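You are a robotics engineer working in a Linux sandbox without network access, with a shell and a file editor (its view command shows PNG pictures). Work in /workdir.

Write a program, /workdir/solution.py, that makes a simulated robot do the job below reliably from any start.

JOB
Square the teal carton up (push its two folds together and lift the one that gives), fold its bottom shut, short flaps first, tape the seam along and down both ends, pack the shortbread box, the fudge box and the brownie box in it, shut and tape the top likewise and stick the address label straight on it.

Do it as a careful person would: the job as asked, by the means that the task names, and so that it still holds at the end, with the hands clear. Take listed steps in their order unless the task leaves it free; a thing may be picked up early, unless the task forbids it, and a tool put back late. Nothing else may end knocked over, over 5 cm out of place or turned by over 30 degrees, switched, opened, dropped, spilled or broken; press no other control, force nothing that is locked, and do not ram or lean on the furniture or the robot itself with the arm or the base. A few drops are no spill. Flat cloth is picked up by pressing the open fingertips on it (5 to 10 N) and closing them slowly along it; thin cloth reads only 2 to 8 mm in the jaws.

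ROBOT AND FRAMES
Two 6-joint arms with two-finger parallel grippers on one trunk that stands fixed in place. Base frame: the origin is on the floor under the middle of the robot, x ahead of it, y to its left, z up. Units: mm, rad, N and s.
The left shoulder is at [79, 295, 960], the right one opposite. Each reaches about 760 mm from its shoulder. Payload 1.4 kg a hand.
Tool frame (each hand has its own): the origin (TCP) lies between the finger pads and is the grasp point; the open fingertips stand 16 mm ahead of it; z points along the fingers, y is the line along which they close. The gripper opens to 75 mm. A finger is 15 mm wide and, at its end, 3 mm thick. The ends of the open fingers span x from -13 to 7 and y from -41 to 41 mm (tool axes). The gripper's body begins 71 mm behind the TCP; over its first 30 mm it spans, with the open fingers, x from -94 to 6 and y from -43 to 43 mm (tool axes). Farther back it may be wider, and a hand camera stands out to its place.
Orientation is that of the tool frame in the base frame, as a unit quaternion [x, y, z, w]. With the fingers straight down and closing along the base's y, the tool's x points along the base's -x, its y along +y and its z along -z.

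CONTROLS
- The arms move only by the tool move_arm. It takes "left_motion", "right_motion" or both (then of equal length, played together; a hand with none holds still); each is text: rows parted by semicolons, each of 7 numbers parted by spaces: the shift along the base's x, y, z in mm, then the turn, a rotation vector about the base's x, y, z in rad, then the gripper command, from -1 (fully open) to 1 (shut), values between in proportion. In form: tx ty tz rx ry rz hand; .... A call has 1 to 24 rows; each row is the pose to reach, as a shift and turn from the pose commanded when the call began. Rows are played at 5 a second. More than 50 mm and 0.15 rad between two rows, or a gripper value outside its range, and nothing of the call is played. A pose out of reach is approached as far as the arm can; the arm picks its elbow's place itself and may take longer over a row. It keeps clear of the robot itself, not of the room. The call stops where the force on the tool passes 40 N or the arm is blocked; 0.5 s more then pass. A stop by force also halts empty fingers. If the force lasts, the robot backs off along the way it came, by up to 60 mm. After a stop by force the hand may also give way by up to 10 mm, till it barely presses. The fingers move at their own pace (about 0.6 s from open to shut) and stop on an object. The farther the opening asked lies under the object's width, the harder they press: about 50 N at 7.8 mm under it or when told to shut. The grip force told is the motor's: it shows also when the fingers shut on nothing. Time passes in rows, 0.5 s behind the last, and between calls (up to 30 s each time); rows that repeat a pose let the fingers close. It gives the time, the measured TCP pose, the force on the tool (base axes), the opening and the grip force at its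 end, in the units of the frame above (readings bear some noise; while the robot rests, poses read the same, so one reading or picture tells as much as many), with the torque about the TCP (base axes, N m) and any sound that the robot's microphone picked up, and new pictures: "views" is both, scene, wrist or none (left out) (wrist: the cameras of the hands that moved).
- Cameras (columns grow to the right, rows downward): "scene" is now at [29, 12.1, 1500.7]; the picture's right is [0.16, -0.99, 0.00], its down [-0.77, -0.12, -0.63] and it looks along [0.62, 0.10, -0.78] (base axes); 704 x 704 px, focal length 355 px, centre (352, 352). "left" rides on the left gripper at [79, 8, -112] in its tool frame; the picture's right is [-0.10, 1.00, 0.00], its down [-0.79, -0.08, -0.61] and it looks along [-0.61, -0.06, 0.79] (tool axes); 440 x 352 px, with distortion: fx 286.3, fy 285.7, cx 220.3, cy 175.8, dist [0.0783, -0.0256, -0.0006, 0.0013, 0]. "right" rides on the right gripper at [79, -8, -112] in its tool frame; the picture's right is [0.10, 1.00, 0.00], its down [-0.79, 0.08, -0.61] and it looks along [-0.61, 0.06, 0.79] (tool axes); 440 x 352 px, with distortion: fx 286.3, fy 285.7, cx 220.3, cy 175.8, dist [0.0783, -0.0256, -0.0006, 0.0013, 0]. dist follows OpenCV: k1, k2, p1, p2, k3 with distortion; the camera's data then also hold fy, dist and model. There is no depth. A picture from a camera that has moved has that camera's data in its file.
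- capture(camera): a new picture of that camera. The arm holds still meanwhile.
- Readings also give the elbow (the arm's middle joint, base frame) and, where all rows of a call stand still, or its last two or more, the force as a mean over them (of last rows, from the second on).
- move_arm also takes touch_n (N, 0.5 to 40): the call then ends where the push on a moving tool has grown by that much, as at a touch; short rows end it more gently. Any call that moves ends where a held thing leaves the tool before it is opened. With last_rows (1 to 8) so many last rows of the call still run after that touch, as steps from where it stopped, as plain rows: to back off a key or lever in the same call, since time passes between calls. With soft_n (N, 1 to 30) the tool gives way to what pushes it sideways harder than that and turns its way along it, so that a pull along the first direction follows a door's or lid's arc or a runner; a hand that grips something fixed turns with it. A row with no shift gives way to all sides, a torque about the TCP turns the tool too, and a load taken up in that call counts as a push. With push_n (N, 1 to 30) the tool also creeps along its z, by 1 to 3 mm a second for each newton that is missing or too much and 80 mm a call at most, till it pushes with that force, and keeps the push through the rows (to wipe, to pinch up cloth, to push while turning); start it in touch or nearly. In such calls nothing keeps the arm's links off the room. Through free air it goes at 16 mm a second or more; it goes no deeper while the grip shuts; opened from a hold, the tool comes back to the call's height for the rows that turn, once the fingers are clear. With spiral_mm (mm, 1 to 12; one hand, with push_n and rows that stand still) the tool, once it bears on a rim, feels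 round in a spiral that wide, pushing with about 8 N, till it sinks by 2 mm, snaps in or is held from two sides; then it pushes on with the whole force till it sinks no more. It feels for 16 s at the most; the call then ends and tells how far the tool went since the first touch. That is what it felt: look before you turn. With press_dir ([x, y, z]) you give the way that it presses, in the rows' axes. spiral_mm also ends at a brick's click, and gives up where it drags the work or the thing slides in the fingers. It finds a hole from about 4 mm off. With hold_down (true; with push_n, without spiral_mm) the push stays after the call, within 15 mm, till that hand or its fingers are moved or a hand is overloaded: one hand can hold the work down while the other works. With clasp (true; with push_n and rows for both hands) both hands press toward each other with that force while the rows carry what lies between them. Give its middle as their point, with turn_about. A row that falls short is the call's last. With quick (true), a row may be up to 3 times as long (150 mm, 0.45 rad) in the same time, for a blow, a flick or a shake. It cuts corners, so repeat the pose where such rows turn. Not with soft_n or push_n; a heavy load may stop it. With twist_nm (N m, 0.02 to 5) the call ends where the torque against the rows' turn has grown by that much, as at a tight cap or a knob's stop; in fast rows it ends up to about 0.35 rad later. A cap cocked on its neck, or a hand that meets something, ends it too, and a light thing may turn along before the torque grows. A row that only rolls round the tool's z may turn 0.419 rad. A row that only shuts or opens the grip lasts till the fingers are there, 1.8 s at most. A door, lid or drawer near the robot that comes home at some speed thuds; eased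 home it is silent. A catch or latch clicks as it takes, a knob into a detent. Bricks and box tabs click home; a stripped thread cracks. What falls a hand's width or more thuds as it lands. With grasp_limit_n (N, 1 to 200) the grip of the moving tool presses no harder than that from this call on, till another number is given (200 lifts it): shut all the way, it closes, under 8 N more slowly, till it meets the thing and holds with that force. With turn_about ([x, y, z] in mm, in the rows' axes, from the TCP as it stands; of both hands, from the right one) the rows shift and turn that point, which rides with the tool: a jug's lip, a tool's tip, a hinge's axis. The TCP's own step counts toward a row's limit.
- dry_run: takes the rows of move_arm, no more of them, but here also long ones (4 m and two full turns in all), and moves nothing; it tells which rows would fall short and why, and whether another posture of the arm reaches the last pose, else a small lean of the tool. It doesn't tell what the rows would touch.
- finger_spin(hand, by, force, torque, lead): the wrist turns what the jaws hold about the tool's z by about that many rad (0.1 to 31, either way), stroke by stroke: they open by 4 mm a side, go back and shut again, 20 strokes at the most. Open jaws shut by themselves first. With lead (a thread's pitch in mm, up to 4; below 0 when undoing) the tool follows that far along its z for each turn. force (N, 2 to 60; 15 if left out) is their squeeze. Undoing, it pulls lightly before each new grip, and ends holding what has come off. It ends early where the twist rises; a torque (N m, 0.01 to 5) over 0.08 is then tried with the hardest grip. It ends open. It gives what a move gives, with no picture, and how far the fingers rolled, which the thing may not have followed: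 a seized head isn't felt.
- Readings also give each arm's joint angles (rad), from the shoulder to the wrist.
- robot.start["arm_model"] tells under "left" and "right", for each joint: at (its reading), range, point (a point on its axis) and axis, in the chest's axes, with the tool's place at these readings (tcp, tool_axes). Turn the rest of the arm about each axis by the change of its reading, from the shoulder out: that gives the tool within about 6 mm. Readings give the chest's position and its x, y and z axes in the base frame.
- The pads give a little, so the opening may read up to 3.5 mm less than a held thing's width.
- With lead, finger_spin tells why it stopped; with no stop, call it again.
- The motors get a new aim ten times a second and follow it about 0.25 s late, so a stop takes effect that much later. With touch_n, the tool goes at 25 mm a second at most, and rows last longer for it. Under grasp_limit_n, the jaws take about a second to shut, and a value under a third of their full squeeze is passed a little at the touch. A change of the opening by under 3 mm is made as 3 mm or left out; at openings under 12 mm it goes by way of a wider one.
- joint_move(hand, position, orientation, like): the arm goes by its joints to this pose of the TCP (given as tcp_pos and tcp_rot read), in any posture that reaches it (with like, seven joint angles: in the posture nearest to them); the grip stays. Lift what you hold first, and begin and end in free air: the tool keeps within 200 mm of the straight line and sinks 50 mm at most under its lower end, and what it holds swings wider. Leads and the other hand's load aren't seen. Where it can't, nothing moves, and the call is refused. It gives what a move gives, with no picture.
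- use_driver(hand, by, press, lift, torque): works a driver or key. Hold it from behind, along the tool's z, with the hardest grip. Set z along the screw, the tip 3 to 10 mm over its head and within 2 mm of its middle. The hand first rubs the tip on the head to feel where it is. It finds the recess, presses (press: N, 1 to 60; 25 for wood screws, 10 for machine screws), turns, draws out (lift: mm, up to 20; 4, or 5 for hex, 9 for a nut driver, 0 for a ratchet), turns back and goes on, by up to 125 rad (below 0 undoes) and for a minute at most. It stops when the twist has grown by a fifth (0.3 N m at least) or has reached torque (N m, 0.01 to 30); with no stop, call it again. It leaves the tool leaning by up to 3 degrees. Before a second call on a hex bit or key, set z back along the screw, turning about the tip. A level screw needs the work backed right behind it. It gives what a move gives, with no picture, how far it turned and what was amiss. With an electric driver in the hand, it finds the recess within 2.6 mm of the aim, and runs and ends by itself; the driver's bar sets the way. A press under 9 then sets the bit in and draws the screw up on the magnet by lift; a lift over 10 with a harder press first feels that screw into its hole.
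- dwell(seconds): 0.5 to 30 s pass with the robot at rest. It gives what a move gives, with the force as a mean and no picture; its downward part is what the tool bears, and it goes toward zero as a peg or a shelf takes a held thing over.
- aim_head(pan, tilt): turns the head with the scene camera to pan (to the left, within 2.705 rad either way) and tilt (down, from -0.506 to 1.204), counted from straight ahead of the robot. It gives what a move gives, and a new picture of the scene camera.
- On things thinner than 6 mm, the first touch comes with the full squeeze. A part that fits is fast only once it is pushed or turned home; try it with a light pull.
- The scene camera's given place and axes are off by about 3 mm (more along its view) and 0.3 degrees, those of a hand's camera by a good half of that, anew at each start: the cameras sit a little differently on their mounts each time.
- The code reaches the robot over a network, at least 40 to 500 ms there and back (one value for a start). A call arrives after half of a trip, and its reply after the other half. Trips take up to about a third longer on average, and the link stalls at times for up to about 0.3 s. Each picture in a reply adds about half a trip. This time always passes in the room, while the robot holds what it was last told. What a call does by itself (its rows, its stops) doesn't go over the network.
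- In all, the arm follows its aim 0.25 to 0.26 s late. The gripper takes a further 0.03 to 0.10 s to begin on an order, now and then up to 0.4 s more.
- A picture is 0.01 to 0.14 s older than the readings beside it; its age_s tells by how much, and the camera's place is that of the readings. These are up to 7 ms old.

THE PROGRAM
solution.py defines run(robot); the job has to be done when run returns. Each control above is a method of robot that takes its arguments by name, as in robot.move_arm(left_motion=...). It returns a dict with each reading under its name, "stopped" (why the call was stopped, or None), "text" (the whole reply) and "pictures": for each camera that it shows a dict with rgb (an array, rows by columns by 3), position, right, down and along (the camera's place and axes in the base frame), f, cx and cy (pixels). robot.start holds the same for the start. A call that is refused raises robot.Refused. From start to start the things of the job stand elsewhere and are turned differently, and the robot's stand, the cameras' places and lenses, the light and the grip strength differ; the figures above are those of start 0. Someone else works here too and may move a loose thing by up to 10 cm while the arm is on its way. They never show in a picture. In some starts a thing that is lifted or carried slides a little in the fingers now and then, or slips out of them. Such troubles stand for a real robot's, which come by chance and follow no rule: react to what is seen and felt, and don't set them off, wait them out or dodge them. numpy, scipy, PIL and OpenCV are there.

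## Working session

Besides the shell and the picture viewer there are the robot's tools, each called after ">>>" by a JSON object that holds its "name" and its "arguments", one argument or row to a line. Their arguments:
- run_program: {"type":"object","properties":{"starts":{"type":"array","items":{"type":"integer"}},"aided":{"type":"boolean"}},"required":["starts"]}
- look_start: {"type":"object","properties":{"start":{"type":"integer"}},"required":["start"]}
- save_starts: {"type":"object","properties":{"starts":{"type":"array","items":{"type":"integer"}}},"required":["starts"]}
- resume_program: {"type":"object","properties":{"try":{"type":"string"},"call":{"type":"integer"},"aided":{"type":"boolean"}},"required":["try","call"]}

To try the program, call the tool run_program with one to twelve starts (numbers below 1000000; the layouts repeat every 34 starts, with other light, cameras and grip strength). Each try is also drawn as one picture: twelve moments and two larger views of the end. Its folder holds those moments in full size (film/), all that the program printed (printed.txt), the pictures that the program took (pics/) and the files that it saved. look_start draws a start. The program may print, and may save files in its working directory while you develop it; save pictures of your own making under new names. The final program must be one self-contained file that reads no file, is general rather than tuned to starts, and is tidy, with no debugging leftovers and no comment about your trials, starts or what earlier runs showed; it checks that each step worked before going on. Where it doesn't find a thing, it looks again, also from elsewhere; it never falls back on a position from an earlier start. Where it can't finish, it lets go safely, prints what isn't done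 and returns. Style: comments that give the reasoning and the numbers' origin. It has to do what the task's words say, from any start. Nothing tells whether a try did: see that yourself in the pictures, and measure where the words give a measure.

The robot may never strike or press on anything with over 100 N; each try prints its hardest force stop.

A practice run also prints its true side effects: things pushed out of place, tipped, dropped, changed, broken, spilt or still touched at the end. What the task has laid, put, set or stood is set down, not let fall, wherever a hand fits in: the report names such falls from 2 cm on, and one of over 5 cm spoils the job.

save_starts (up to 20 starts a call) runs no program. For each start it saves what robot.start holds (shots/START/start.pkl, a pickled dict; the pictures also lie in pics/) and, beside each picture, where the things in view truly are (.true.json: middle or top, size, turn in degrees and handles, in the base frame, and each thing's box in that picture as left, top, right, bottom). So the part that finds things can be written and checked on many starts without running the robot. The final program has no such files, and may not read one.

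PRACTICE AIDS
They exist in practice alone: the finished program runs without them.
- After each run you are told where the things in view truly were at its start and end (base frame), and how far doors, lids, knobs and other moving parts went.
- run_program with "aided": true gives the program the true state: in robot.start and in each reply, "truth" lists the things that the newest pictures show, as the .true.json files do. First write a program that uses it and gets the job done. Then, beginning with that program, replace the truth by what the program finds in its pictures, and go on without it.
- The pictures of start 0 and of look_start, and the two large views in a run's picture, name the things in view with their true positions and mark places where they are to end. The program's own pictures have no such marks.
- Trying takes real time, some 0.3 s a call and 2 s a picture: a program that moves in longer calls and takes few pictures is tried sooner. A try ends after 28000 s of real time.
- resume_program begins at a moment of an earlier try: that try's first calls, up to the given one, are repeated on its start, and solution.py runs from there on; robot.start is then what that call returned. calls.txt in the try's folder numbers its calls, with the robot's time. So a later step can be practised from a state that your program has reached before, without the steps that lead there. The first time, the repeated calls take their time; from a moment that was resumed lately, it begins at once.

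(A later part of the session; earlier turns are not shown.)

```bash
cd /workdir; wc -l v2/*.py; cat v2/h_job.py
```

```text
   196 v2/a_geo.py
   350 v2/b_arms.py
    37 v2/c1.py
   132 v2/c_things.py
   417 v2/d_eyes.py
   339 v2/e_steps.py
   218 v2/f_tape.py
   125 v2/g_pack.py
   771 v2/h_job.py
    15 v2/i_run.py
     5 v2/r1.py
    17 v2/r2.py
     6 v2/r3.py
    11 v2/r4.py
    20 v2/r5.py
    12 v2/r6.py
    12 v2/r7.py
    20 v2/r8.py
    15 v2/r9.py
    83 v2/x_dev.py
   130 v2/y1.py
    90 v2/y2.py
   111 v2/z_dev.py
  3132 total


# ----------------------------------------------------------------- the job

# At rest the hands are out to the sides, and the scene camera sees the whole table.
REST = {hand: Key(*forward(hand, vec(1.15 * SIDE[hand], -0.1, 1.7, 1.1, 0, 0))) for hand in HANDS}
UNKNOWN = Block((600, 0, TABLE + 45), np.eye(3), (800, 1600, 90))  # whatever may lie on the table


class Job:
    def __init__(self, robot):
        self.arms = Arms(robot)
        self.eyes = Eyes(self.arms)
        self.edge = self.c = self.station = self.gun_home = self.gun_work = None
        self.keep_clear = []  # where no box may lie
        self.places = {}  # x, y and yaw of what lies on the table
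        self.packed = {}  # toward which end of the carton each box lies
        self.carried = {}  # for a hand that has lifted a box or the gun: its name and the grip's key

    # ---- moving about

    def things(self, *but):
        return [leaflets(self.edge)] + [b for name, place in self.places.items() if name not in but for b in solid(name, place)]

    def blocks(self, *but):
        return self.things(*but) + self.c.blocks()

    def park(self, *hands, blocks=()):
        goals = {hand: REST[hand] for hand in hands or HANDS if norm(self.arms.goal[hand].p - REST[hand].p) > 1}
        if goals:
            travel(self.arms, self.blocks() + list(blocks), **goals)
        for hand in set(goals) & set(self.arms.stopped):
            self.arms.resume(hand)

    def reach(self, blocks=None, held=None, **goals):
        """Take hands to their keys, with the other one at rest."""
        for hand in set(HANDS) - set(goals):
            self.park(hand)
        travel(self.arms, blocks or self.blocks(), held, **goals)
        self.arms.settle(*goals)

    def put_back(self, hand):
        """What is in the jaws is set down where it was taken."""
        name, grip = self.carried[hand]
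        held = gun_held() if name == 'tape gun' else box_held(box_at(name, *self.places[name]), grip)
        travel(self.arms, self.blocks(name), {hand: held}, **{hand: grip.but(70 * Z)})
        self.arms.move(10, **{hand: [grip.but(10 * Z), grip, grip.but(weight=0)]})
        free = grip.but(weight=0, width=min(75, self.arms.opening(hand) + 26))
        del self.carried[hand]
        self.arms.move(20, **{hand: [free] * 3 + [free.but(90 * Z)]})

    def let_go(self):
        """After trouble the hands relax, open and draw back along their fingers."""
        for hand in HANDS:
            if hand in self.carried and self.arms.opening(hand) > 15:
                self.put_back(hand)
            elif norm(self.arms.goal[hand].p - REST[hand].p) > 1:
                self.carried.pop(hand, None)
                key = Key(*self.arms.pose(hand), min(75, self.arms.opening(hand) + 25))
                backs = [key.but(60 * part * unit(way)) for part in (1, 0.5) for way in (Z / 2 - key.R[:, 2], Z, -key.R[:, 2])]
                self.arms.move(12, **{hand: [key] * 3 + [k for k in backs if solve(hand, [k])[2][0] > 0][:1]})

    def attempt(self, step, *args, look=None, tries=4):
        """A step that went wrong is begun anew, after a fresh look."""
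        for left in range(tries)[::-1]:
            try:
                return step(*args)
            except Trouble as trouble:
                if not left:
                    raise
                print('trying again:', trouble)
            self.let_go()
            (look or self.see_carton)()

    def hold(self, hand, width, what):
        """Check that the jaws have shut on something so thick; the pads give by up to 3.5 mm."""
        if not max(width - 6, 1) < self.arms.opening(hand) < width + 3:
            raise Trouble('the %s is not in the jaws' % what)

    # ---- looking

    def look_at(self, x, y, height, distance, avoid=(), blocks=()):
        at, blocks = vec(x, y, TABLE + height), self.blocks() + [UNKNOWN, *blocks]
        hand, key = plan_look(at, distance, blocks, self.c.blocks() if self.c.turns and height < 100 else [], avoid)
        self.reach(blocks, **{hand: key})
        return self.eyes.look(hand)

    def locate(self, name):
        """The scene camera suggests where a thing lies, and a hand's camera confirms it; else that one searches the table.

        Glare may wash a thing out or fake one, so a doubtful sight counts only if one from elsewhere agrees.
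        """
        model, _, height, size, _, turn = LOOKS[name]
        last = [(self.places.pop(name), 0.5)] if name in self.places else []
        self.park(blocks=[UNKNOWN])
        guesses, sights = find(self.eyes.look(), name, self.edge)[:3] + last, []
        sweep = [(self.edge + x, y) for y in (150, -100, -350, -550) for x in (100, 280)]
        while len(sights) < 16 and (guesses or sweep):
            guesses = [g for g in guesses if sum(norm((place - g[0])[:2]) < 30 for place, *_ in sights) < (3 if g[1] > 0.4 else 1)]
            guesses.sort(key=lambda g: g[1])
            if guesses and (guesses[-1][1] > 0.35 or len(sweep) in (0, 8) and not sights):
                guess = guesses.pop()[0]
                earlier = [sight for sight in sights if norm((sight[0] - guess)[:2]) < 30]
                view = self.look_at(*guess[:2], height, 200 + 1.2 * size, [eye for *_, eye in earlier])
                place, share = fit(view, model, guess, 30, turn if name in BOXES else 0.3)
                share *= view.coverage(model(*place))
                agreeing = [(good, other) for other, good, _ in earlier if min(good, share) > 0.4 and norm((other - place)[:2]) < 8]
                if share > 0.7 or agreeing:
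                    self.places[name] = max(agreeing + [(share, place)], key=lambda sight: sight[0])[1]
                    return
                sights.append((place if share > 0.4 else guess, share, view.eye))
                guesses += [(place, share)] * bool(share > 0.4)
            elif sweep:
                view = self.look_at(*sweep.pop(0), height, 330)
            else:
                break
            guesses += find(view, name, self.edge)[:1]
        place, share, _ = max(sights, key=lambda sight: sight[1], default=(None, 0, None))
        if share < 0.45:
            raise Trouble('the %s was not found' % name)
        self.places[name] = place

    def look_again(self, hand, name, span=20, turn=0.15):
        """From just before the grip, where the arm's errors are nearly those of the grip itself."""
        model, view = handle_parts if name == 'tape gun' else LOOKS[name][0], self.eyes.look(hand)
        place, share = fit(view, model, self.places[name], span, turn)
        # Glare may wash out most of a thing, but the rest would hardly fit just there by chance.
        if share < (0.25 if norm((place - self.places[name])[:2]) < 12 else 0.45):
            raise Trouble('the %s has moved' % name)
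        self.places[name] = place

    def watch(self, view):
        """Someone else may move a loose thing: one that shows better elsewhere is located anew, and a box put out of the way."""
        for name in [name for name in (*BOXES, 'tape gun') if name in self.places]:
            model, here = LOOKS[name][0], self.places[name]
            there, share = fit(view, model, here, 110, 0.5)
            if norm((there - here)[:2]) > 20 and share * view.coverage(model(*there)) > max(0.3, fit(view, model, here, 10, 0.1)[1] + 0.2):
                self.places[name] = there
                self.locate(name)
                if name in BOXES:
                    self.clear_away(name, self.keep_clear)
                else:
                    self.choose_station(self.places[name][1])
                self.park()
                return True
        return False

    def see_carton(self, *states):
        """Find the carton near where it should be, in the one of these states that fits best."""
        states = states or [self.c]
        self.park(blocks=[b for c in states for b in c.blocks()])
        view = self.eyes.look()
        for span, turn in ((30, 0.2), (140, 0.7)):
            c, share = likeliest(view, states, span, turn)
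            if share > 0.65:
                break
        if share < 0.5:
            self.c = states[0]
            raise Trouble('the carton does not look as it should')
        self.c = c
        return self.see_carton() if self.watch(view) else view

    def carton_unmoved(self):
        seen, share = fit_carton(self.eyes.look(), self.c, 12, 0.05)
        if share < 0.4 or norm(seen.middle - self.c.middle) > 10:
            raise Trouble('the carton has moved')

    def find_flat(self):
        travel(self.arms, [UNKNOWN], **REST)
        view = self.eyes.look()
        self.edge = table_edge(view)
        found = find(view, 'carton', self.edge)
        if not found or found[0][1] < 0.5:
            raise Trouble('the flat carton was not found')
        self.c = flat_at(*found[0][0])
        return view

    def calibrate(self, views, blocks, near):
        """The hands are read up to 6 degrees off; their cameras' views of the flat carton tell by how much."""
        for hand in HANDS:
            for key in calibration_keys(hand, self.c, blocks, near):
                self.reach(blocks, **{hand: key})
                views.append(self.eyes.look(hand))
        self.park(blocks=blocks)
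        self.carton_unmoved()
        self.c, shares = self.eyes.calibrate(views, self.c)
        views[1:] = [view for view, share in zip(views[1:], shares[1:]) if share > 0.3]
        if min(sum(view.camera == hand for view in views) for hand in HANDS) < 3:
            raise Trouble('the hands\' cameras disagree')

    def survey(self):
        self.arms.robot.aim_head(pan=-0.1, tilt=1.0)
        views = [self.find_flat()]
        self.calibrate(views, self.things() + [UNKNOWN], False)
        for place, _ in find(views[0], 'tray', self.edge)[:1]:
            self.places['tray'] = place
        for name in ('label', *BOXES, 'tape gun'):
            self.locate(name)
        self.calibrate(views, self.blocks(), True)
        self.see_carton()
        self.choose_station(-np.inf)
        self.gun_work = work_place(self.places['tape gun'], [leaflets(self.edge)] + disc((*self.station[:2], TABLE), 150, 400))
        self.choose_station(self.places['tape gun'][1])

    def choose_station(self, gun_y):
        """The standing carton needs 160 mm all round, more toward the label's feeder and the gun's nose."""
        x = min(max(self.edge + 145, STATION[0]), self.edge + DEPTH - 130)
        y = max(min(STATION[1], self.places['label'][1] - 205), gun_y + 300)
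        # With the seam pointing just past the left shoulder, the right wrist passes between the body and the left arm.
        self.station = vec(x, y, azimuth(vec(x, y, 0) - shoulder('left') - 60 * Y))

    # ---- making room

    def slide(self, hand, keys, force):
        """Press on a thing and draw it along, till the joints' readings show that the hand has gone the whole way."""
        arms, down = self.arms, -force * Z
        arms.move(8, **{hand: [keys[0], keys[0].but(force=down)]})
        goal = arms.pose(hand)[0] + keys[-1].p - keys[0].p
        pull = 0.5 * force * unit(keys[-1].p - keys[0].p)  # card on the table rubs with about half of the load
        arms.move(8, **{hand: [key.but(force=down + pull) for key in keys[1:]]})
        for _ in range(4):
            miss = (goal - arms.pose(hand)[0]) * (1, 1, 0)
            if norm(miss) < 6 or miss @ pull < 0:
                break
            pull = pull + 0.06 * miss + 0.6 * unit(miss)
            arms.move(8, **{hand: [keys[-1].but(force=down + pull)] * 2})
        key = keys[-1].but(-miss)
        arms.move(12, **{hand: [key.but(force=down), key, key.but(40 * Z)]})

    def flat_stages(self, to):
        start, end = [vec(*c.middle[:2], c.yaw) for c in (self.c, to)]
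        return [flat_at(*place) for place in np.linspace(start, end, 5)]

    def slide_flat(self, to):
        stages = self.flat_stages(to)
        hand, keys, _ = plan_press([c.middle for c in stages], [c.yaw - self.c.yaw for c in stages], 75, self.things(), [(-1.2, 1.2)])
        self.reach(**{hand: keys[0].but(40 * Z)})
        self.carton_unmoved()
        self.slide(hand, keys, 7)
        self.see_carton(to)

    def draw_nearer(self, name):
        """A box beyond the jaws' reach is raked toward the robot."""
        hand, v, _ = plan_rake(box_at(name, *self.places[name]), self.things(name))
        self.reach(**{hand: rake_keys(box_at(name, *self.places[name]), *v)[0]})
        self.look_again(hand, name)
        self.arms.move(6, **{hand: rake_keys(box_at(name, *self.places[name]), *v)[1:]})
        self.places[name] -= 40 * X
        self.locate(name)

    def grab(self, hand, name, grip_of):
        """Take a box with 15 N, which doesn't dent it, and lift it just clear of the others."""
        self.reach(**{hand: grip_of(box_at(name, *self.places[name])).but(50 * Z)})
        self.look_again(hand, name)
        grip = grip_of(box_at(name, *self.places[name]))
        self.arms.move(10, **{hand: [grip.but(40 * Z), grip]})
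        self.arms.move(options=dict(grasp_limit_n=15), **{hand: [grip.but(width=0)] * 7})
        self.hold(hand, BOXES[name][1], name)
        self.carried[hand] = [name, grip.but(width=0, weight=1.0)]
        self.arms.move(12, **{hand: grip.but(40 * Z, width=0, weight=1.0)})
        self.hold(hand, BOXES[name][1], name)

    def relay(self, name, keep_clear):
        """Put a box out of the way, if possible where the right hand can take it for packing."""
        blocks, corner = self.blocks(name), (self.edge, self.places['tape gun'][1] - 40)
        plan = plan_relay(box_at(name, *self.places[name]), name, blocks, corner, keep_clear)
        if not plan:
            return self.draw_nearer(name)
        _, hand, way, v, spot = plan
        self.grab(hand, name, lambda box: pick_key(box, way, *v))
        put = box_key(spot, way, *v[:2]).but(weight=1.0)
        travel(self.arms, blocks, {hand: box_held(spot, put)}, **{hand: put.but(45 * Z)})
        self.arms.move(8, **{hand: [put, put.but(weight=0, force=-Z)]})
        self.hold(hand, BOXES[name][1], name)
        free = put.but(weight=0, width=75)
        self.carried.clear()
        self.arms.move(15, **{hand: [free] * 4 + [free.but(50 * Z)]})
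        self.places[name] = vec(*spot.middle[:2], azimuth(spot.R[:, 0]))
        return self.look_again(hand, name, 35, 0.4)

    def meets(self, name, blocks):
        box = box_at(name, *self.places[name])
        outline = vec([box.at(x, y, 0) for x in np.linspace(-0.5, 0.5, 4) * box.size[0] for y in (-26, 26)]) * (1, 1, 0) + TABLE * Z
< truncated lines 309-499 >
...ENT - rad(5)) | (angle < passed[-5] + rad(2))).all():  # the boxes may stop a flap a little sooner
                break
            if angle.mean() < rad(60):  # so far the pushes are mostly level, and any difference would slide the carton
                angle[:] = angle.mean()
            push = np.clip(push + 4 * (aim - angle) * (turn > 0), 2, np.where(angle > rad(125), 6, 9))
            aim, lever = np.minimum(angle + rad(13), OVERBENT), np.clip(lever + (LEVER - reach) / 2, 42, 75)
            arms.move(10, **{hand: short_key(c, hand, aim[i], push[i], v, lever[i]) for i, hand in enumerate(HANDS)})
        arms.wait(8)
        keys = {hand: [short_key(c, hand, rad(a), 0, v) for a in (125, 100, 70)] for hand in HANDS}
        arms.move(20, **{hand: k + [k[-1].but(70 * Z)] for hand, k in keys.items()})
        if angle.min() < rad(110):
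            raise Trouble('a short flap did not go down')
        self.c = folded(c, HANDS, np.pi / 2).but(shear=np.pi / 2).moved_to(c.middle)
        self.see_carton()

    def fold(self):
        self.attempt(self.centre)
        for wall in HANDS:
            self.attempt(self.bend, wall)
        self.attempt(lambda: (self.centre(2), self.fold_short()))
        self.attempt(self.centre)
        self.bend_long()

    def bend_long(self):
        """The long flaps have to lean in so far that the open jaws can straddle both."""
        for wall in long_walls(self.c)[::-1]:
            if self.c.flaps[upper_end(self.c), wall] < rad(36):
                self.attempt(self.bend, wall)

    # ---- taping

    def grip_gun(self, key):
        self.arms.move(15, right=[key.but(up * Z, width=48, weight=0) for up in (50, 0)])
        self.arms.jaws('right', 0, grasp_limit_n=200)
        self.hold('right', HANDLE.size[1], 'tape gun')
        if self.gun_home is None:
            self.gun_home = self.places['tape gun']

    def pivot_gun(self, to):
        self.reach(right=plan_pivot(self.places['tape gun'], to, self.blocks('tape gun'))[0][0].but(70 * Z, width=48))
        before = self.places['tape gun']
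        self.look_again('right', 'tape gun')
        # The handle's ends hardly show from here, so only what is seen across it counts.
        along = heading(before[2])
        self.places['tape gun'] -= ((self.places['tape gun'] - before) @ along) * along
        keys = plan_pivot(self.places['tape gun'], to, self.blocks('tape gun'))[0]
        self.grip_gun(keys[0])
        self.arms.move(20, right=keys)
        self.arms.jaws('right', 48)
        self.arms.move(right=keys[-1].but(80 * Z, width=48))
        self.places['tape gun'] = to

    def take_gun(self):
        if norm((self.places['tape gun'] - self.gun_work) / (25, 25, 0.2)) > 1:
            self.pivot_gun(self.gun_work)
        self.reach(right=gun_key(*gun_at(*self.places['tape gun'])).but(80 * Z, width=48, weight=0))
        self.look_again('right', 'tape gun')
        key = gun_key(*gun_at(*self.places['tape gun']))
        self.grip_gun(key)
        self.carried['right'] = ['tape gun', key]
        self.arms.move(18, right=[key.but(weight=2.5)] + [key.but(up * Z) for up in (10, 20, 100)])
        travel(self.arms, self.blocks('tape gun'), {'right': gun_held()}, right=tape_key(self.c, vec(-WALL - 50, 0, -LEG), rad(80)))
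        self.hold('right', HANDLE.size[1], 'tape gun')

    def shut_long(self):
        """The left hand's two fingertips straddle both long flaps, press them down and keep them there."""
        arms, things = self.arms, self.things('tape gun')
        travel(arms, self.blocks('tape gun'), left=plan_seam(self.c, things)[0].but(40 * Z, force=ZERO))
        arms.settle('left')
        seen, share = fit_carton(self.eyes.look('left'), self.c, 15, 0.05)
        if share > 0.6:
            self.c = seen
        if np.ptp(long_edges(self.c)) > 66:
            raise Trouble('the long flaps stand too far apart')
        keys = plan_seam(self.c, things)
        arms.move(10, left=keys[0].but(28 * Z, force=ZERO))
        arms.settle('left')
        arms.move(10, left=keys[0].but(force=ZERO))
        arms.move(8, left=keys)
        shut = folded(self.c, WALLS, np.pi / 2)
        seen, share = likeliest(self.eyes.look(), [shut] + [folded(shut, [wall], rad(40)) for wall in long_walls(shut)], 25, 0.1)
        if share < 0.65 or seen.flaps != shut.flaps or abs(arms.pose('left')[0][2] - keys[-1].p[2] + 5) > 12:
            raise Trouble('the long flaps are not shut')
        self.c = seen

    def run_tape(self):
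        """Up the right end, along the seam and down the left end; the roller's touches tell where the faces are.

        Tells whether the tape was heard to unroll on all three, and the roller kept to its way.
        """
        arms, c, things = self.arms, self.c, self.things('tape gun')
        roller, first, press = Roller(arms, c), rad(85), -5 * Z
        for push in (3.5, 4.5, 5.5):
            for gap in (15, 6):
                roller.go(-WALL - gap, -LEG, first, free='xz')
            roller.go(-WALL, -LEG, first, push * X, 'z')
            start = roller.place()[0]
            roller.go(start, -25, first, push * X, 'z')
            roller.go(start, -2, first, push * X)
            if roller.has_heard('rip'):
                break
            roller.go(-WALL - 15, -2, first)
        else:
            raise Trouble('the tape does not stick')
        # It is lifted round the corner, since pressing on that would push the carton away.
        roller.go(start - 1, -2, first)
        for x, z, force in ((0, 18, ZERO), (16, 18, ZERO), (16, ROLLER, press / 2), (16, ROLLER, press)):
            roller.go(start + x, z, first + x / 460, force, 'x')
        for x, pitch in ((-75, 95), (-45, 105)):
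            roller.go(x, ROLLER, rad(pitch), press, 'x')
        # The tape holds the flaps now; the left hand makes way, and steadies the carton against the tape's pull.
        off = arms.goal['left'].but(force=ZERO)
        roller.insist(8, left=[off, off.but(30 * Z)])
        steady = plan_steady(c, things)[0]
        off = steady.but(force=ZERO)
        travel(arms, things + c.blocks(), left=off.but(25 * Z))
        roller.insist(6, left=[off, steady])
        end = start + 2 * WALL
        for x, pitch in ((0, rad(118)), (40, rad(132)), (75, LAST_PITCH)):
            roller.go(x, ROLLER, pitch, press, 'x')
        top = roller.place()[2] - ROLLER
        roller.go(end - 24, ROLLER, LAST_PITCH, press)
        good = roller.has_heard('rip') and abs(top) < 10 and abs(roller.place()[1]) < 12
        for x, z, free in ((-22, 15, 'x'), (4, 15, 'xz'), (4, -10, 'xz')):
            roller.go(end + x, top + z, LAST_PITCH, free=free)
        for z in (-10, -18, -26):
            roller.go(end, top + z, LAST_PITCH, -2.5 * X, 'z')
            wall = roller.place()[0]
            roller.go(wall, top + z, LAST_PITCH, -4 * X, 'z')
            if roller.place()[2] < top - 2:
                break
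            roller.go(end + 4, top + z, LAST_PITCH)  # it has climbed onto the lid
        end = wall
        for z in (-30, 2 - LEG):
            roller.go(end, top + z, LAST_PITCH, -4 * X)
        good = good and roller.has_heard('rip') and roller.place()[2] < top + 15 - LEG
        # Tipping the gun back brings its blade onto the tape.
        for pitch in rad([138, 130, 122, 114, 106]):
            roller.go(end, top + 2 - LEG, pitch, -4 * X)
            if roller.has_heard('snap'):
                break
        roller.go(end + 10, -LEG, pitch + rad(8))
        roller.go(WALL + 40, -LEG, pitch + rad(8))
        roller.go(WALL + 40, 60, rad(110), step=15)
        roller.go(-200, 70, rad(80), step=25)
        roller.insist(35, left=[off, off.but(30 * Z)])
        self.park('left')
        return good

    def tape(self):
        """A strip that doesn't both feel and look right gets a second one over it."""
        def look():
            self.see_carton(self.c, *[folded(self.c, long_walls(self.c), rad(angle)) for angle in (35, 90)])
            self.locate('tape gun')

        def strip():
            self.bend_long()
            self.take_gun()
            self.shut_long()
            felt = self.run_tape()
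            self.put_back('right')
            return felt, taped(self.see_carton(), self.c)
        if not all(self.attempt(strip, look=look)) and not any(self.attempt(strip, look=look)):
            raise Trouble('the tape does not lie well')

    def put_gun_back(self):
        self.attempt(self.pivot_gun, self.gun_home, look=lambda: self.locate('tape gun'))

    # ---- turning over and packing

    def see_tumbled(self, *states):
        """Lying and standing, the carton has nearly the same outline; a second view from elsewhere tells them apart."""
        self.park(blocks=[b for c in states for b in c.blocks()])
        view = self.eyes.look()
        fits = sorted([fit_carton(view, c, 90, 0.5) for c in states], key=lambda fitted: -fitted[1])[:3]
        side = self.look_at(*fits[0][0].middle[:2], 110, 380, [view.eye], [b for c, _ in fits for b in c.blocks()])
        self.c = max(fits, key=lambda fitted: fitted[1] + fit_carton(side, fitted[0], 12, 0.05)[1])[0]
        self.see_carton()

    def lay_down(self):
        c = self.c
        to = c.but(turns=2, yaw=self.station[2] - rad(16)).moved_to(self.station + (5, 30, 0))  # so that a hand gets at its upper flap
        keys = plan_lay_down(c, to, self.things())[0]
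        self.reach(**{hand: k[0] for hand, k in keys.items()})
        self.carton_unmoved()
        self.arms.move(8, **{hand: k[1:3] for hand, k in keys.items()})
        self.c = to
        self.arms.move(4, **{hand: k[3] for hand, k in keys.items()})
        self.arms.wait(1.5)
        self.arms.move(4, **{hand: k[4] for hand, k in keys.items()})
        self.arms.move(8, **{hand: k[5:] for hand, k in keys.items()})

    def stand_upright(self):
        to = self.c.but(turns=3, yaw=self.station[2]).moved_to(self.station)
        hand, keys, *_ = plan_upright(self.c, to, self.things())
        self.grip_flap(hand, keys)
        self.arms.move(15, **{hand: keys[3:10]})
        self.c = to
        self.hold(hand, CARD, 'flap')
        self.arms.move(6, **{hand: keys[10]})
        self.arms.move(15, **{hand: keys[11:12] * 2 + keys[12:]})

    def turn_over(self):
        self.choose_station(self.places['tape gun'][1])
        for turns, tumble in ((1, self.lay_down), (2, self.stand_upright)):
            def look():
                self.see_tumbled(*[self.c.but(turns=now).moved_to(self.c.middle) for now in (turns, turns + 1)])

            def quarter_turn():
                if self.c.turns == turns:
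                    tumble()
                    look()
                if self.c.turns == turns:
                    raise Trouble('the carton did not turn over')
            self.attempt(quarter_turn, look=look)

    def pack_box(self, name):
        arms, c = self.arms, self.c
        ends = [-self.packed['fudge box']] if name == 'brownie box' else [1, -1]
        for _ in range(4):
            box = box_at(name, *self.places[name])
            (take, end), v, margin = plan_pack(c, box, name, ends, self.things(name))
            if margin.min() > 5:
                break
            self.relay(name, disc(c.middle, 150, 400))
        self.grab('right', name, lambda box: pack_grip(box, name, take, *v))
        keys = [k.but(weight=1.0) for k in pack_keys(c, name, end, *v)]
        travel(arms, self.blocks(name), {'right': box_held(box, pack_grip(box, name, take, *v))}, right=keys[0])
        arms.settle('right')
        self.hold('right', box.size[1], name)
        arms.move(10, right=keys[1:])
        if arms.pose('right')[0][2] > keys[-1].p[2] + 12:
            arms.move(10, right=keys[-2::-1])
            raise Trouble('the %s did not go down in the carton' % name)
        keys = [k.but(weight=0, width=box.size[1] + 7) for k in keys[::-1]]
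        self.carried.clear()
        arms.move(12, right=keys[:1] * 4 + keys[1:])
        del self.places[name]
        self.packed[name] = end
        self.see_carton()

    def pack(self):
        self.attempt(self.centre)
        for name in BOXES:
            self.attempt(self.pack_box, name, look=lambda: (self.see_carton(), self.locate(name)))

    # ---- labelling

    def take_label(self):
        self.locate('label')
        label = label_at(*self.places['label'])
        side, dip, _ = plan_label(label, self.c, self.things('label') + solid('label', self.places['label'])[:1])
        key = pinch_key(label, side, dip)
        self.reach(left=key.but(-40 * key.R[:, 2]))
        self.arms.move(8, left=key)
        self.arms.jaws('left', 0, grasp_limit_n=200)
        self.arms.move(6, left=peel_keys(label, key))
        return side

    def lay_label(self):
        side = self.take_label()
        keys = lay_keys(self.c, side, LAYING)
        self.reach(held={'left': vec([[0, 0, z, 25] for z in (25, 60)])}, left=keys[0])
        self.arms.move(5, left=keys[1:])
        keys = [k.but(width=10) for k in lay_keys(self.c, side, ((78, 8), (100, 10), (120, 50)))]
        self.arms.move(5, left=keys[:1] * 3 + keys[1:])
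        return self.see_label()

    def see_label(self):
        """Where the label lies on the lid."""
        view, aim = self.see_carton(), label_place(self.c)

        def label(x, y, yaw):
            return Block((x, y, aim.middle[2]), spin(2, yaw), aim.size)
        for _ in range(2):
            place, share = fit(view, lambda *v: [(label(*v), 'white', '')], vec(*aim.middle[:2], self.c.yaw), 40, 0.5)
            if share > 0.65:  # the shiny tape alone fits up to a half
                return label(*place)
            view = self.look_at(*aim.middle[:2], aim.middle[2] - TABLE, 260, [view.eye])
        raise Trouble('the label is not on the carton')

    def stick_label(self):
        label = self.attempt(self.lay_label)
        points = [label.at(x, 0, 0) for x in (30, 0, -30)]
        hand, keys, _ = plan_press(points, [0] * 3, 26, self.things(), [(self.c.yaw - 0.3, self.c.yaw + 0.3)], ['left'])
        self.reach(**{hand: keys[0].but(30 * Z)})
        for key in keys:
            self.arms.move(8, **{hand: [key.but(15 * Z), key, key.but(force=-6 * Z), key.but(force=-6 * Z), key, key.but(15 * Z)]})
        askew = abs(np.degrees(azimuth(self.see_label().R[:, 0]) - self.c.yaw))
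        self.park()
        if askew > 8:
            raise Trouble('the label sticks askew by %d degrees' % askew)

    def steps(self):
        return [('look the table over', lambda: self.attempt(self.survey, look=self.find_flat, tries=3)), ('make room', self.make_room), ('square the carton up', self.square),
                ('fold the bottom', self.fold), ('tape the bottom', self.tape), ('turn the carton over', self.turn_over),
                ('pack the boxes', self.pack), ('fold the top', self.fold), ('tape the top', self.tape),
                ('put the tape gun back', self.put_gun_back), ('stick the label on', self.stick_label)]
```

```bash
cd /workdir; sed -n 305,502p v2/h_job.py
```

```text
            laid = norm(self.c.middle - flat.middle) < 16 + 7 * slides and abs(self.c.yaw - flat.yaw) < rad(7 + 3 * slides)
            swept = [] if laid else [Block(c.middle, c.R, (362, 255, 200)) for c in self.flat_stages(flat)[1:]]
            in_way = [name for name in BOXES if self.meets(name, swept or keep_clear)]
            if in_way:
                self.clear_away(in_way[0], swept + keep_clear)
                self.see_carton()
            elif swept:
                self.attempt(self.slide_flat, flat)
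                slides += 1
            else:
                self.keep_clear = keep_clear
                return
        raise Trouble('there is no room for the carton')

    # ---- squaring up

    def pry_flap(self):
        """Under the edge of the upper bottom flap there is a gap of 5 mm: the lower finger feels for it and hooks in."""
        arms, c = self.arms, with_flap(self.c, 0)
        keys, lift, _ = plan_pry(c, self.things())
        self.reach(**{hand: k[0] for hand, k in keys.items()})
        self.carton_unmoved()
        R, ahead, edge = keys['right'][0].R, c.R[:, 1], flap_edge(c, 0)

        def low(p, force=ZERO, width=PRY_WIDTH):
            return lower_finger(p, R, width, force)

        def tip():
            return arms.pose('right')[0] - low(ZERO).p
        hold, top = keys['left'][1], edge + 12 * ahead + CARD * Z
        arms.move(20, left=hold.but(10 * Z, force=ZERO), right=low(top + 12 * Z))
        arms.move(6, left=hold, right=[low(top), low(top - 3 * Z, -1.5 * Z)])
        # Where the finger meets the flap's face gives the height; where it then meets its edge, the distance.
        up = min((tip() - top)[2], 4)
        start = (edge - 12 * ahead) * (1, 1, 0) + (TABLE + CARD + up) * Z
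        arms.move(10, right=[low(tip() + 8 * Z), low(start + 16 * Z), low(start)])
        arms.move(5, right=low(start + 20 * ahead - (tip() - start)[2] * Z))
        hooked = tip()
        arms.move(5, right=[low(hooked, 2 * ahead), low(hooked + 3 * Z, 2.5 * ahead + Z)])
        # The pad clings to the edge. Wedging it deeper would shove the carton, so it lifts till the flap takes a set.
        way = unit(Z + 0.5 * ahead)
        for _ in range(12):
            angle = np.arcsin(np.clip(((tip() - hooked)[2] - 5) / FLAP, 0, 1))
            if angle > rad(31):
                break
            arms.move(right=[low(tip() + 4 * way, np.clip(arms.push('right') @ way + 1, 2.5, 8) * way)] * 2)
        arms.wait(4)
        shift = np.clip((tip() - flap_edge(c, angle)) @ ahead - 5, -8, 20) * ahead + (up - 2) * Z
        inside = [low(shift + flap_edge(c, rad(10)) + depth * R[:, 2]) for depth in (4, 17)]
        shutting = [low(shift + flap_edge(c, rad(20)) + 18 * R[:, 2], 2 * way, width) for width in (PRY_WIDTH, 18, 4)]
        bend, further, loose, away = [k.but(shift) for k in keys['right'][3:]]
        arms.move(6, right=inside)
        arms.move(6, dict(grasp_limit_n=45), right=shutting + [bend] * 4)
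        self.hold('right', CARD + 4, 'flap')
        # Held bent for some seconds, the flap stays up by itself.
        arms.move(10, right=further)
        arms.wait(6)
        off = hold.but(force=ZERO)
        arms.move(12, right=[loose.but(width=0)] * 2 + [loose] * 2 + [away])
        arms.move(12, left=[off, off.but(40 * Z)])
        self.see_carton(with_flap(c, RAISED), with_flap(c, RAISED / 2))
        if -self.c.flaps[BOTTOM, 'back'] < ENOUGH:
            raise Trouble('the flap did not stay up')

    def swing(self):
        """The left hand pushes its fold toward the other one, which the right hand lifts by the flap next to it."""
        arms = self.arms
        if self.c.shear < rad(15) and -self.c.flaps[BOTTOM, 'back'] < ENOUGH:
            self.pry_flap()
        c = self.c
        swing, side, _ = plan_swing(c, self.things())
        keys, entry, (dip, skew) = swing_keys(c, swing, side), entry_keys(c, *swing[3:5], side), swing[3:5]
        first = keys['left'][0].but(force=ZERO)
        self.reach(left=first.but(40 * Z), right=entry[0])
        self.carton_unmoved()
        arms.move(8, left=[first.but(10 * Z), first, first.but(force=-6 * Z * (c.shear < rad(15)))])
        arms.move(10, dict(grasp_limit_n=45), right=entry[1:] + entry[-1:] * 4)
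        self.hold('right', CARD + 2, 'flap')
        arms.move(10, **keys)
        self.hold('right', CARD, 'flap')
        # The folds spring back, so they are bent well past square and held there.
        self.c = c = swing_stages(with_flap(c, 0), swing)[-1]
        keys, off = overbend_keys(c, dip, skew, side), arms.goal['left'].but(force=ZERO)
        arms.move(10, left=off, right=keys[0])
        arms.move(left=[off.but(10 * Z - 45 * off.R[:, 2]), off.but(60 * Z - 130 * off.R[:, 2])])
        self.park('left')
        arms.move(10, right=keys[1:])
        arms.wait(8)
        self.c = c = c.but(shear=np.pi / 2)
        key = flap_key(c, dip, skew, side)
        arms.move(10, right=key)
        self.hold('right', CARD, 'flap')
        self.stand(key, dip, skew, side)

    def square(self):
        def look():
            """A carton that has left the jaws may lie more or less open, or stand already."""
            lying = self.c.but(turns=0, yaw=-np.pi / 2 if self.c.turns else self.c.yaw, flaps=None)
            states = [with_flap(lying.but(shear=rad(shear)), RAISED) for shear in (2, 25, 45, 65, 85)] + [lying.but(shear=rad(2))]
            self.see_tumbled(*[c.moved_to(self.c.middle) for c in states + [lying.but(turns=1, shear=rad(85), yaw=self.station[2])]])
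        self.attempt(lambda: self.c.turns or self.swing(), look=look, tries=5)

    def stand(self, key, dip, skew, side):
        arms, (x, y, yaw) = self.arms, self.station
        to = self.c.but(turns=1, yaw=yaw + np.pi).moved_to(vec(x, y))
        keys = stand_keys(self.c, key, to, dip, skew, side)[0]
        arms.move(25, right=keys[:-1])
        arms.move(8, right=keys[-1])
        key = keys[-1].but(force=ZERO, width=50)
        arms.move(15, right=[key.but(width=0), key.but(width=30), key, key.but(-90 * key.R[:, 2])])
        # Half a turn later the carton looks the same, but the flap that was held is now that of the near wall.
        c = folded(to.but(yaw=yaw), ['front'], -0.55 * dip)
        self.see_carton(*[c.but(shear=rad(shear)).moved_to(to.middle) for shear in (88, 78)])

    # ---- folding

    def grip_flap(self, hand, keys):
        self.reach(**{hand: keys[0]})
        self.carton_unmoved()
        self.arms.move(15, dict(grasp_limit_n=45), **{hand: keys[1:2] + keys[2:3] * 5})
        self.hold(hand, CARD, 'flap')

    def centre(self, slack=1):
        """The standing carton is drawn to the station by a flap."""
        to = self.c.but(yaw=self.station[2]).moved_to(self.station)
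        for _ in range(3):
            if norm(self.c.middle - to.middle) < 18 * slack and abs(self.c.yaw - to.yaw) < rad(4) * slack:
                return
            hand, keys, *_ = plan_drag(self.c, to, self.things())
            self.grip_flap(hand, keys)
            self.arms.move(12, **{hand: keys[3:9]})
            self.arms.move(15, **{hand: [keys[9]] * 2 + keys[10:]})
            self.c = to.but(flaps=self.c.flaps)
            self.see_carton()

    def bend(self, wall):
        """A flap keeps 0.58 of the angle at which it was held for some seconds."""
        arms, c = self.arms, self.c
        hand, side, _, v = plan_bend(c, wall, self.things())
        keys = bend_keys(c, wall, v, side)
        self.grip_flap(hand, keys)
        for key, angle in zip(keys[3:8], np.linspace(c.flaps[upper_end(c), wall], v[2], 6)[1:]):
            with suppress(Short):  # the wrist may be kept a little way off the robot's plate
                arms.move(12, **{hand: key})
            caught = norm(arms.pose(hand)[0] - key.p) > 18
            if caught:
                angle -= rad(12)
                break
        arms.wait(4 if wall in HANDS else 9)
        self.c = folded(c, [wall], max(0.58 * angle, c.flaps[upper_end(c), wall]))
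        self.hold(hand, CARD, 'flap')
        rest, loose, away = bend_keys(c, wall, (*v[:2], self.c.flaps[upper_end(c), wall] / 0.58), side)[8:]
        arms.move(15, **{hand: [rest, loose, loose, away]})
        if caught:
            raise Trouble('a flap could not be bent')
        self.see_carton()

    def fold_short(self):
        """Both short flaps are pushed far into the carton, so that they come to rest level."""
        arms, c = self.arms, self.c
        v = plan_short(c, self.things())[0]
        self.reach(**{hand: short_key(c, hand, 0, 0, v) for hand in HANDS})
        self.carton_unmoved()
        push, aim, lever = np.full(2, SHORT_NM * 1000 / LEVER), np.full(2, rad(42)), np.full(2, LEVER)
        arms.move(10, **{hand: [short_key(c, hand, rad(24), 0, v), short_key(c, hand, aim[0], 0.8 * push[0], v)] for hand in HANDS})
        passed = [np.zeros(2)] * 4
        for turn in range(20):
            angle, reach = np.transpose([short_state(c, hand, arms.pose(hand)[0]) for hand in HANDS])
            passed.append(angle.copy())
            if ((angle > OVERBENT - rad(5)) | (angle < passed[-5] + rad(2))).all():  # the boxes may stop a flap a little sooner
                break
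            if angle.mean() < rad(60):  # so far the pushes are mostly level, and any difference would slide the carton
                angle[:] = angle.mean()
            push = np.clip(push + 4 * (aim - angle) * (turn > 0), 2, np.where(angle > rad(125), 6, 9))
            aim, lever = np.minimum(angle + rad(13), OVERBENT), np.clip(lever + (LEVER - reach) / 2, 42, 75)
            arms.move(10, **{hand: short_key(c, hand, aim[i], push[i], v, lever[i]) for i, hand in enumerate(HANDS)})
        arms.wait(8)
        keys = {hand: [short_key(c, hand, rad(a), 0, v) for a in (125, 100, 70)] for hand in HANDS}
        arms.move(20, **{hand: k + [k[-1].but(70 * Z)] for hand, k in keys.items()})
        if angle.min() < rad(110):
            raise Trouble('a short flap did not go down')
        self.c = folded(c, HANDS, np.pi / 2).but(shear=np.pi / 2).moved_to(c.middle)
        self.see_carton()

    def fold(self):
        self.attempt(self.centre)
        for wall in HANDS:
            self.attempt(self.bend, wall)
        self.attempt(lambda: (self.centre(2), self.fold_short()))
        self.attempt(self.centre)
        self.bend_long()

    def bend_long(self):
        """The long flaps have to lean in so far that the open jaws can straddle both."""
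        for wall in long_walls(self.c)[::-1]:
            if self.c.flaps[upper_end(self.c), wall] < rad(36):
                self.attempt(self.bend, wall)
```

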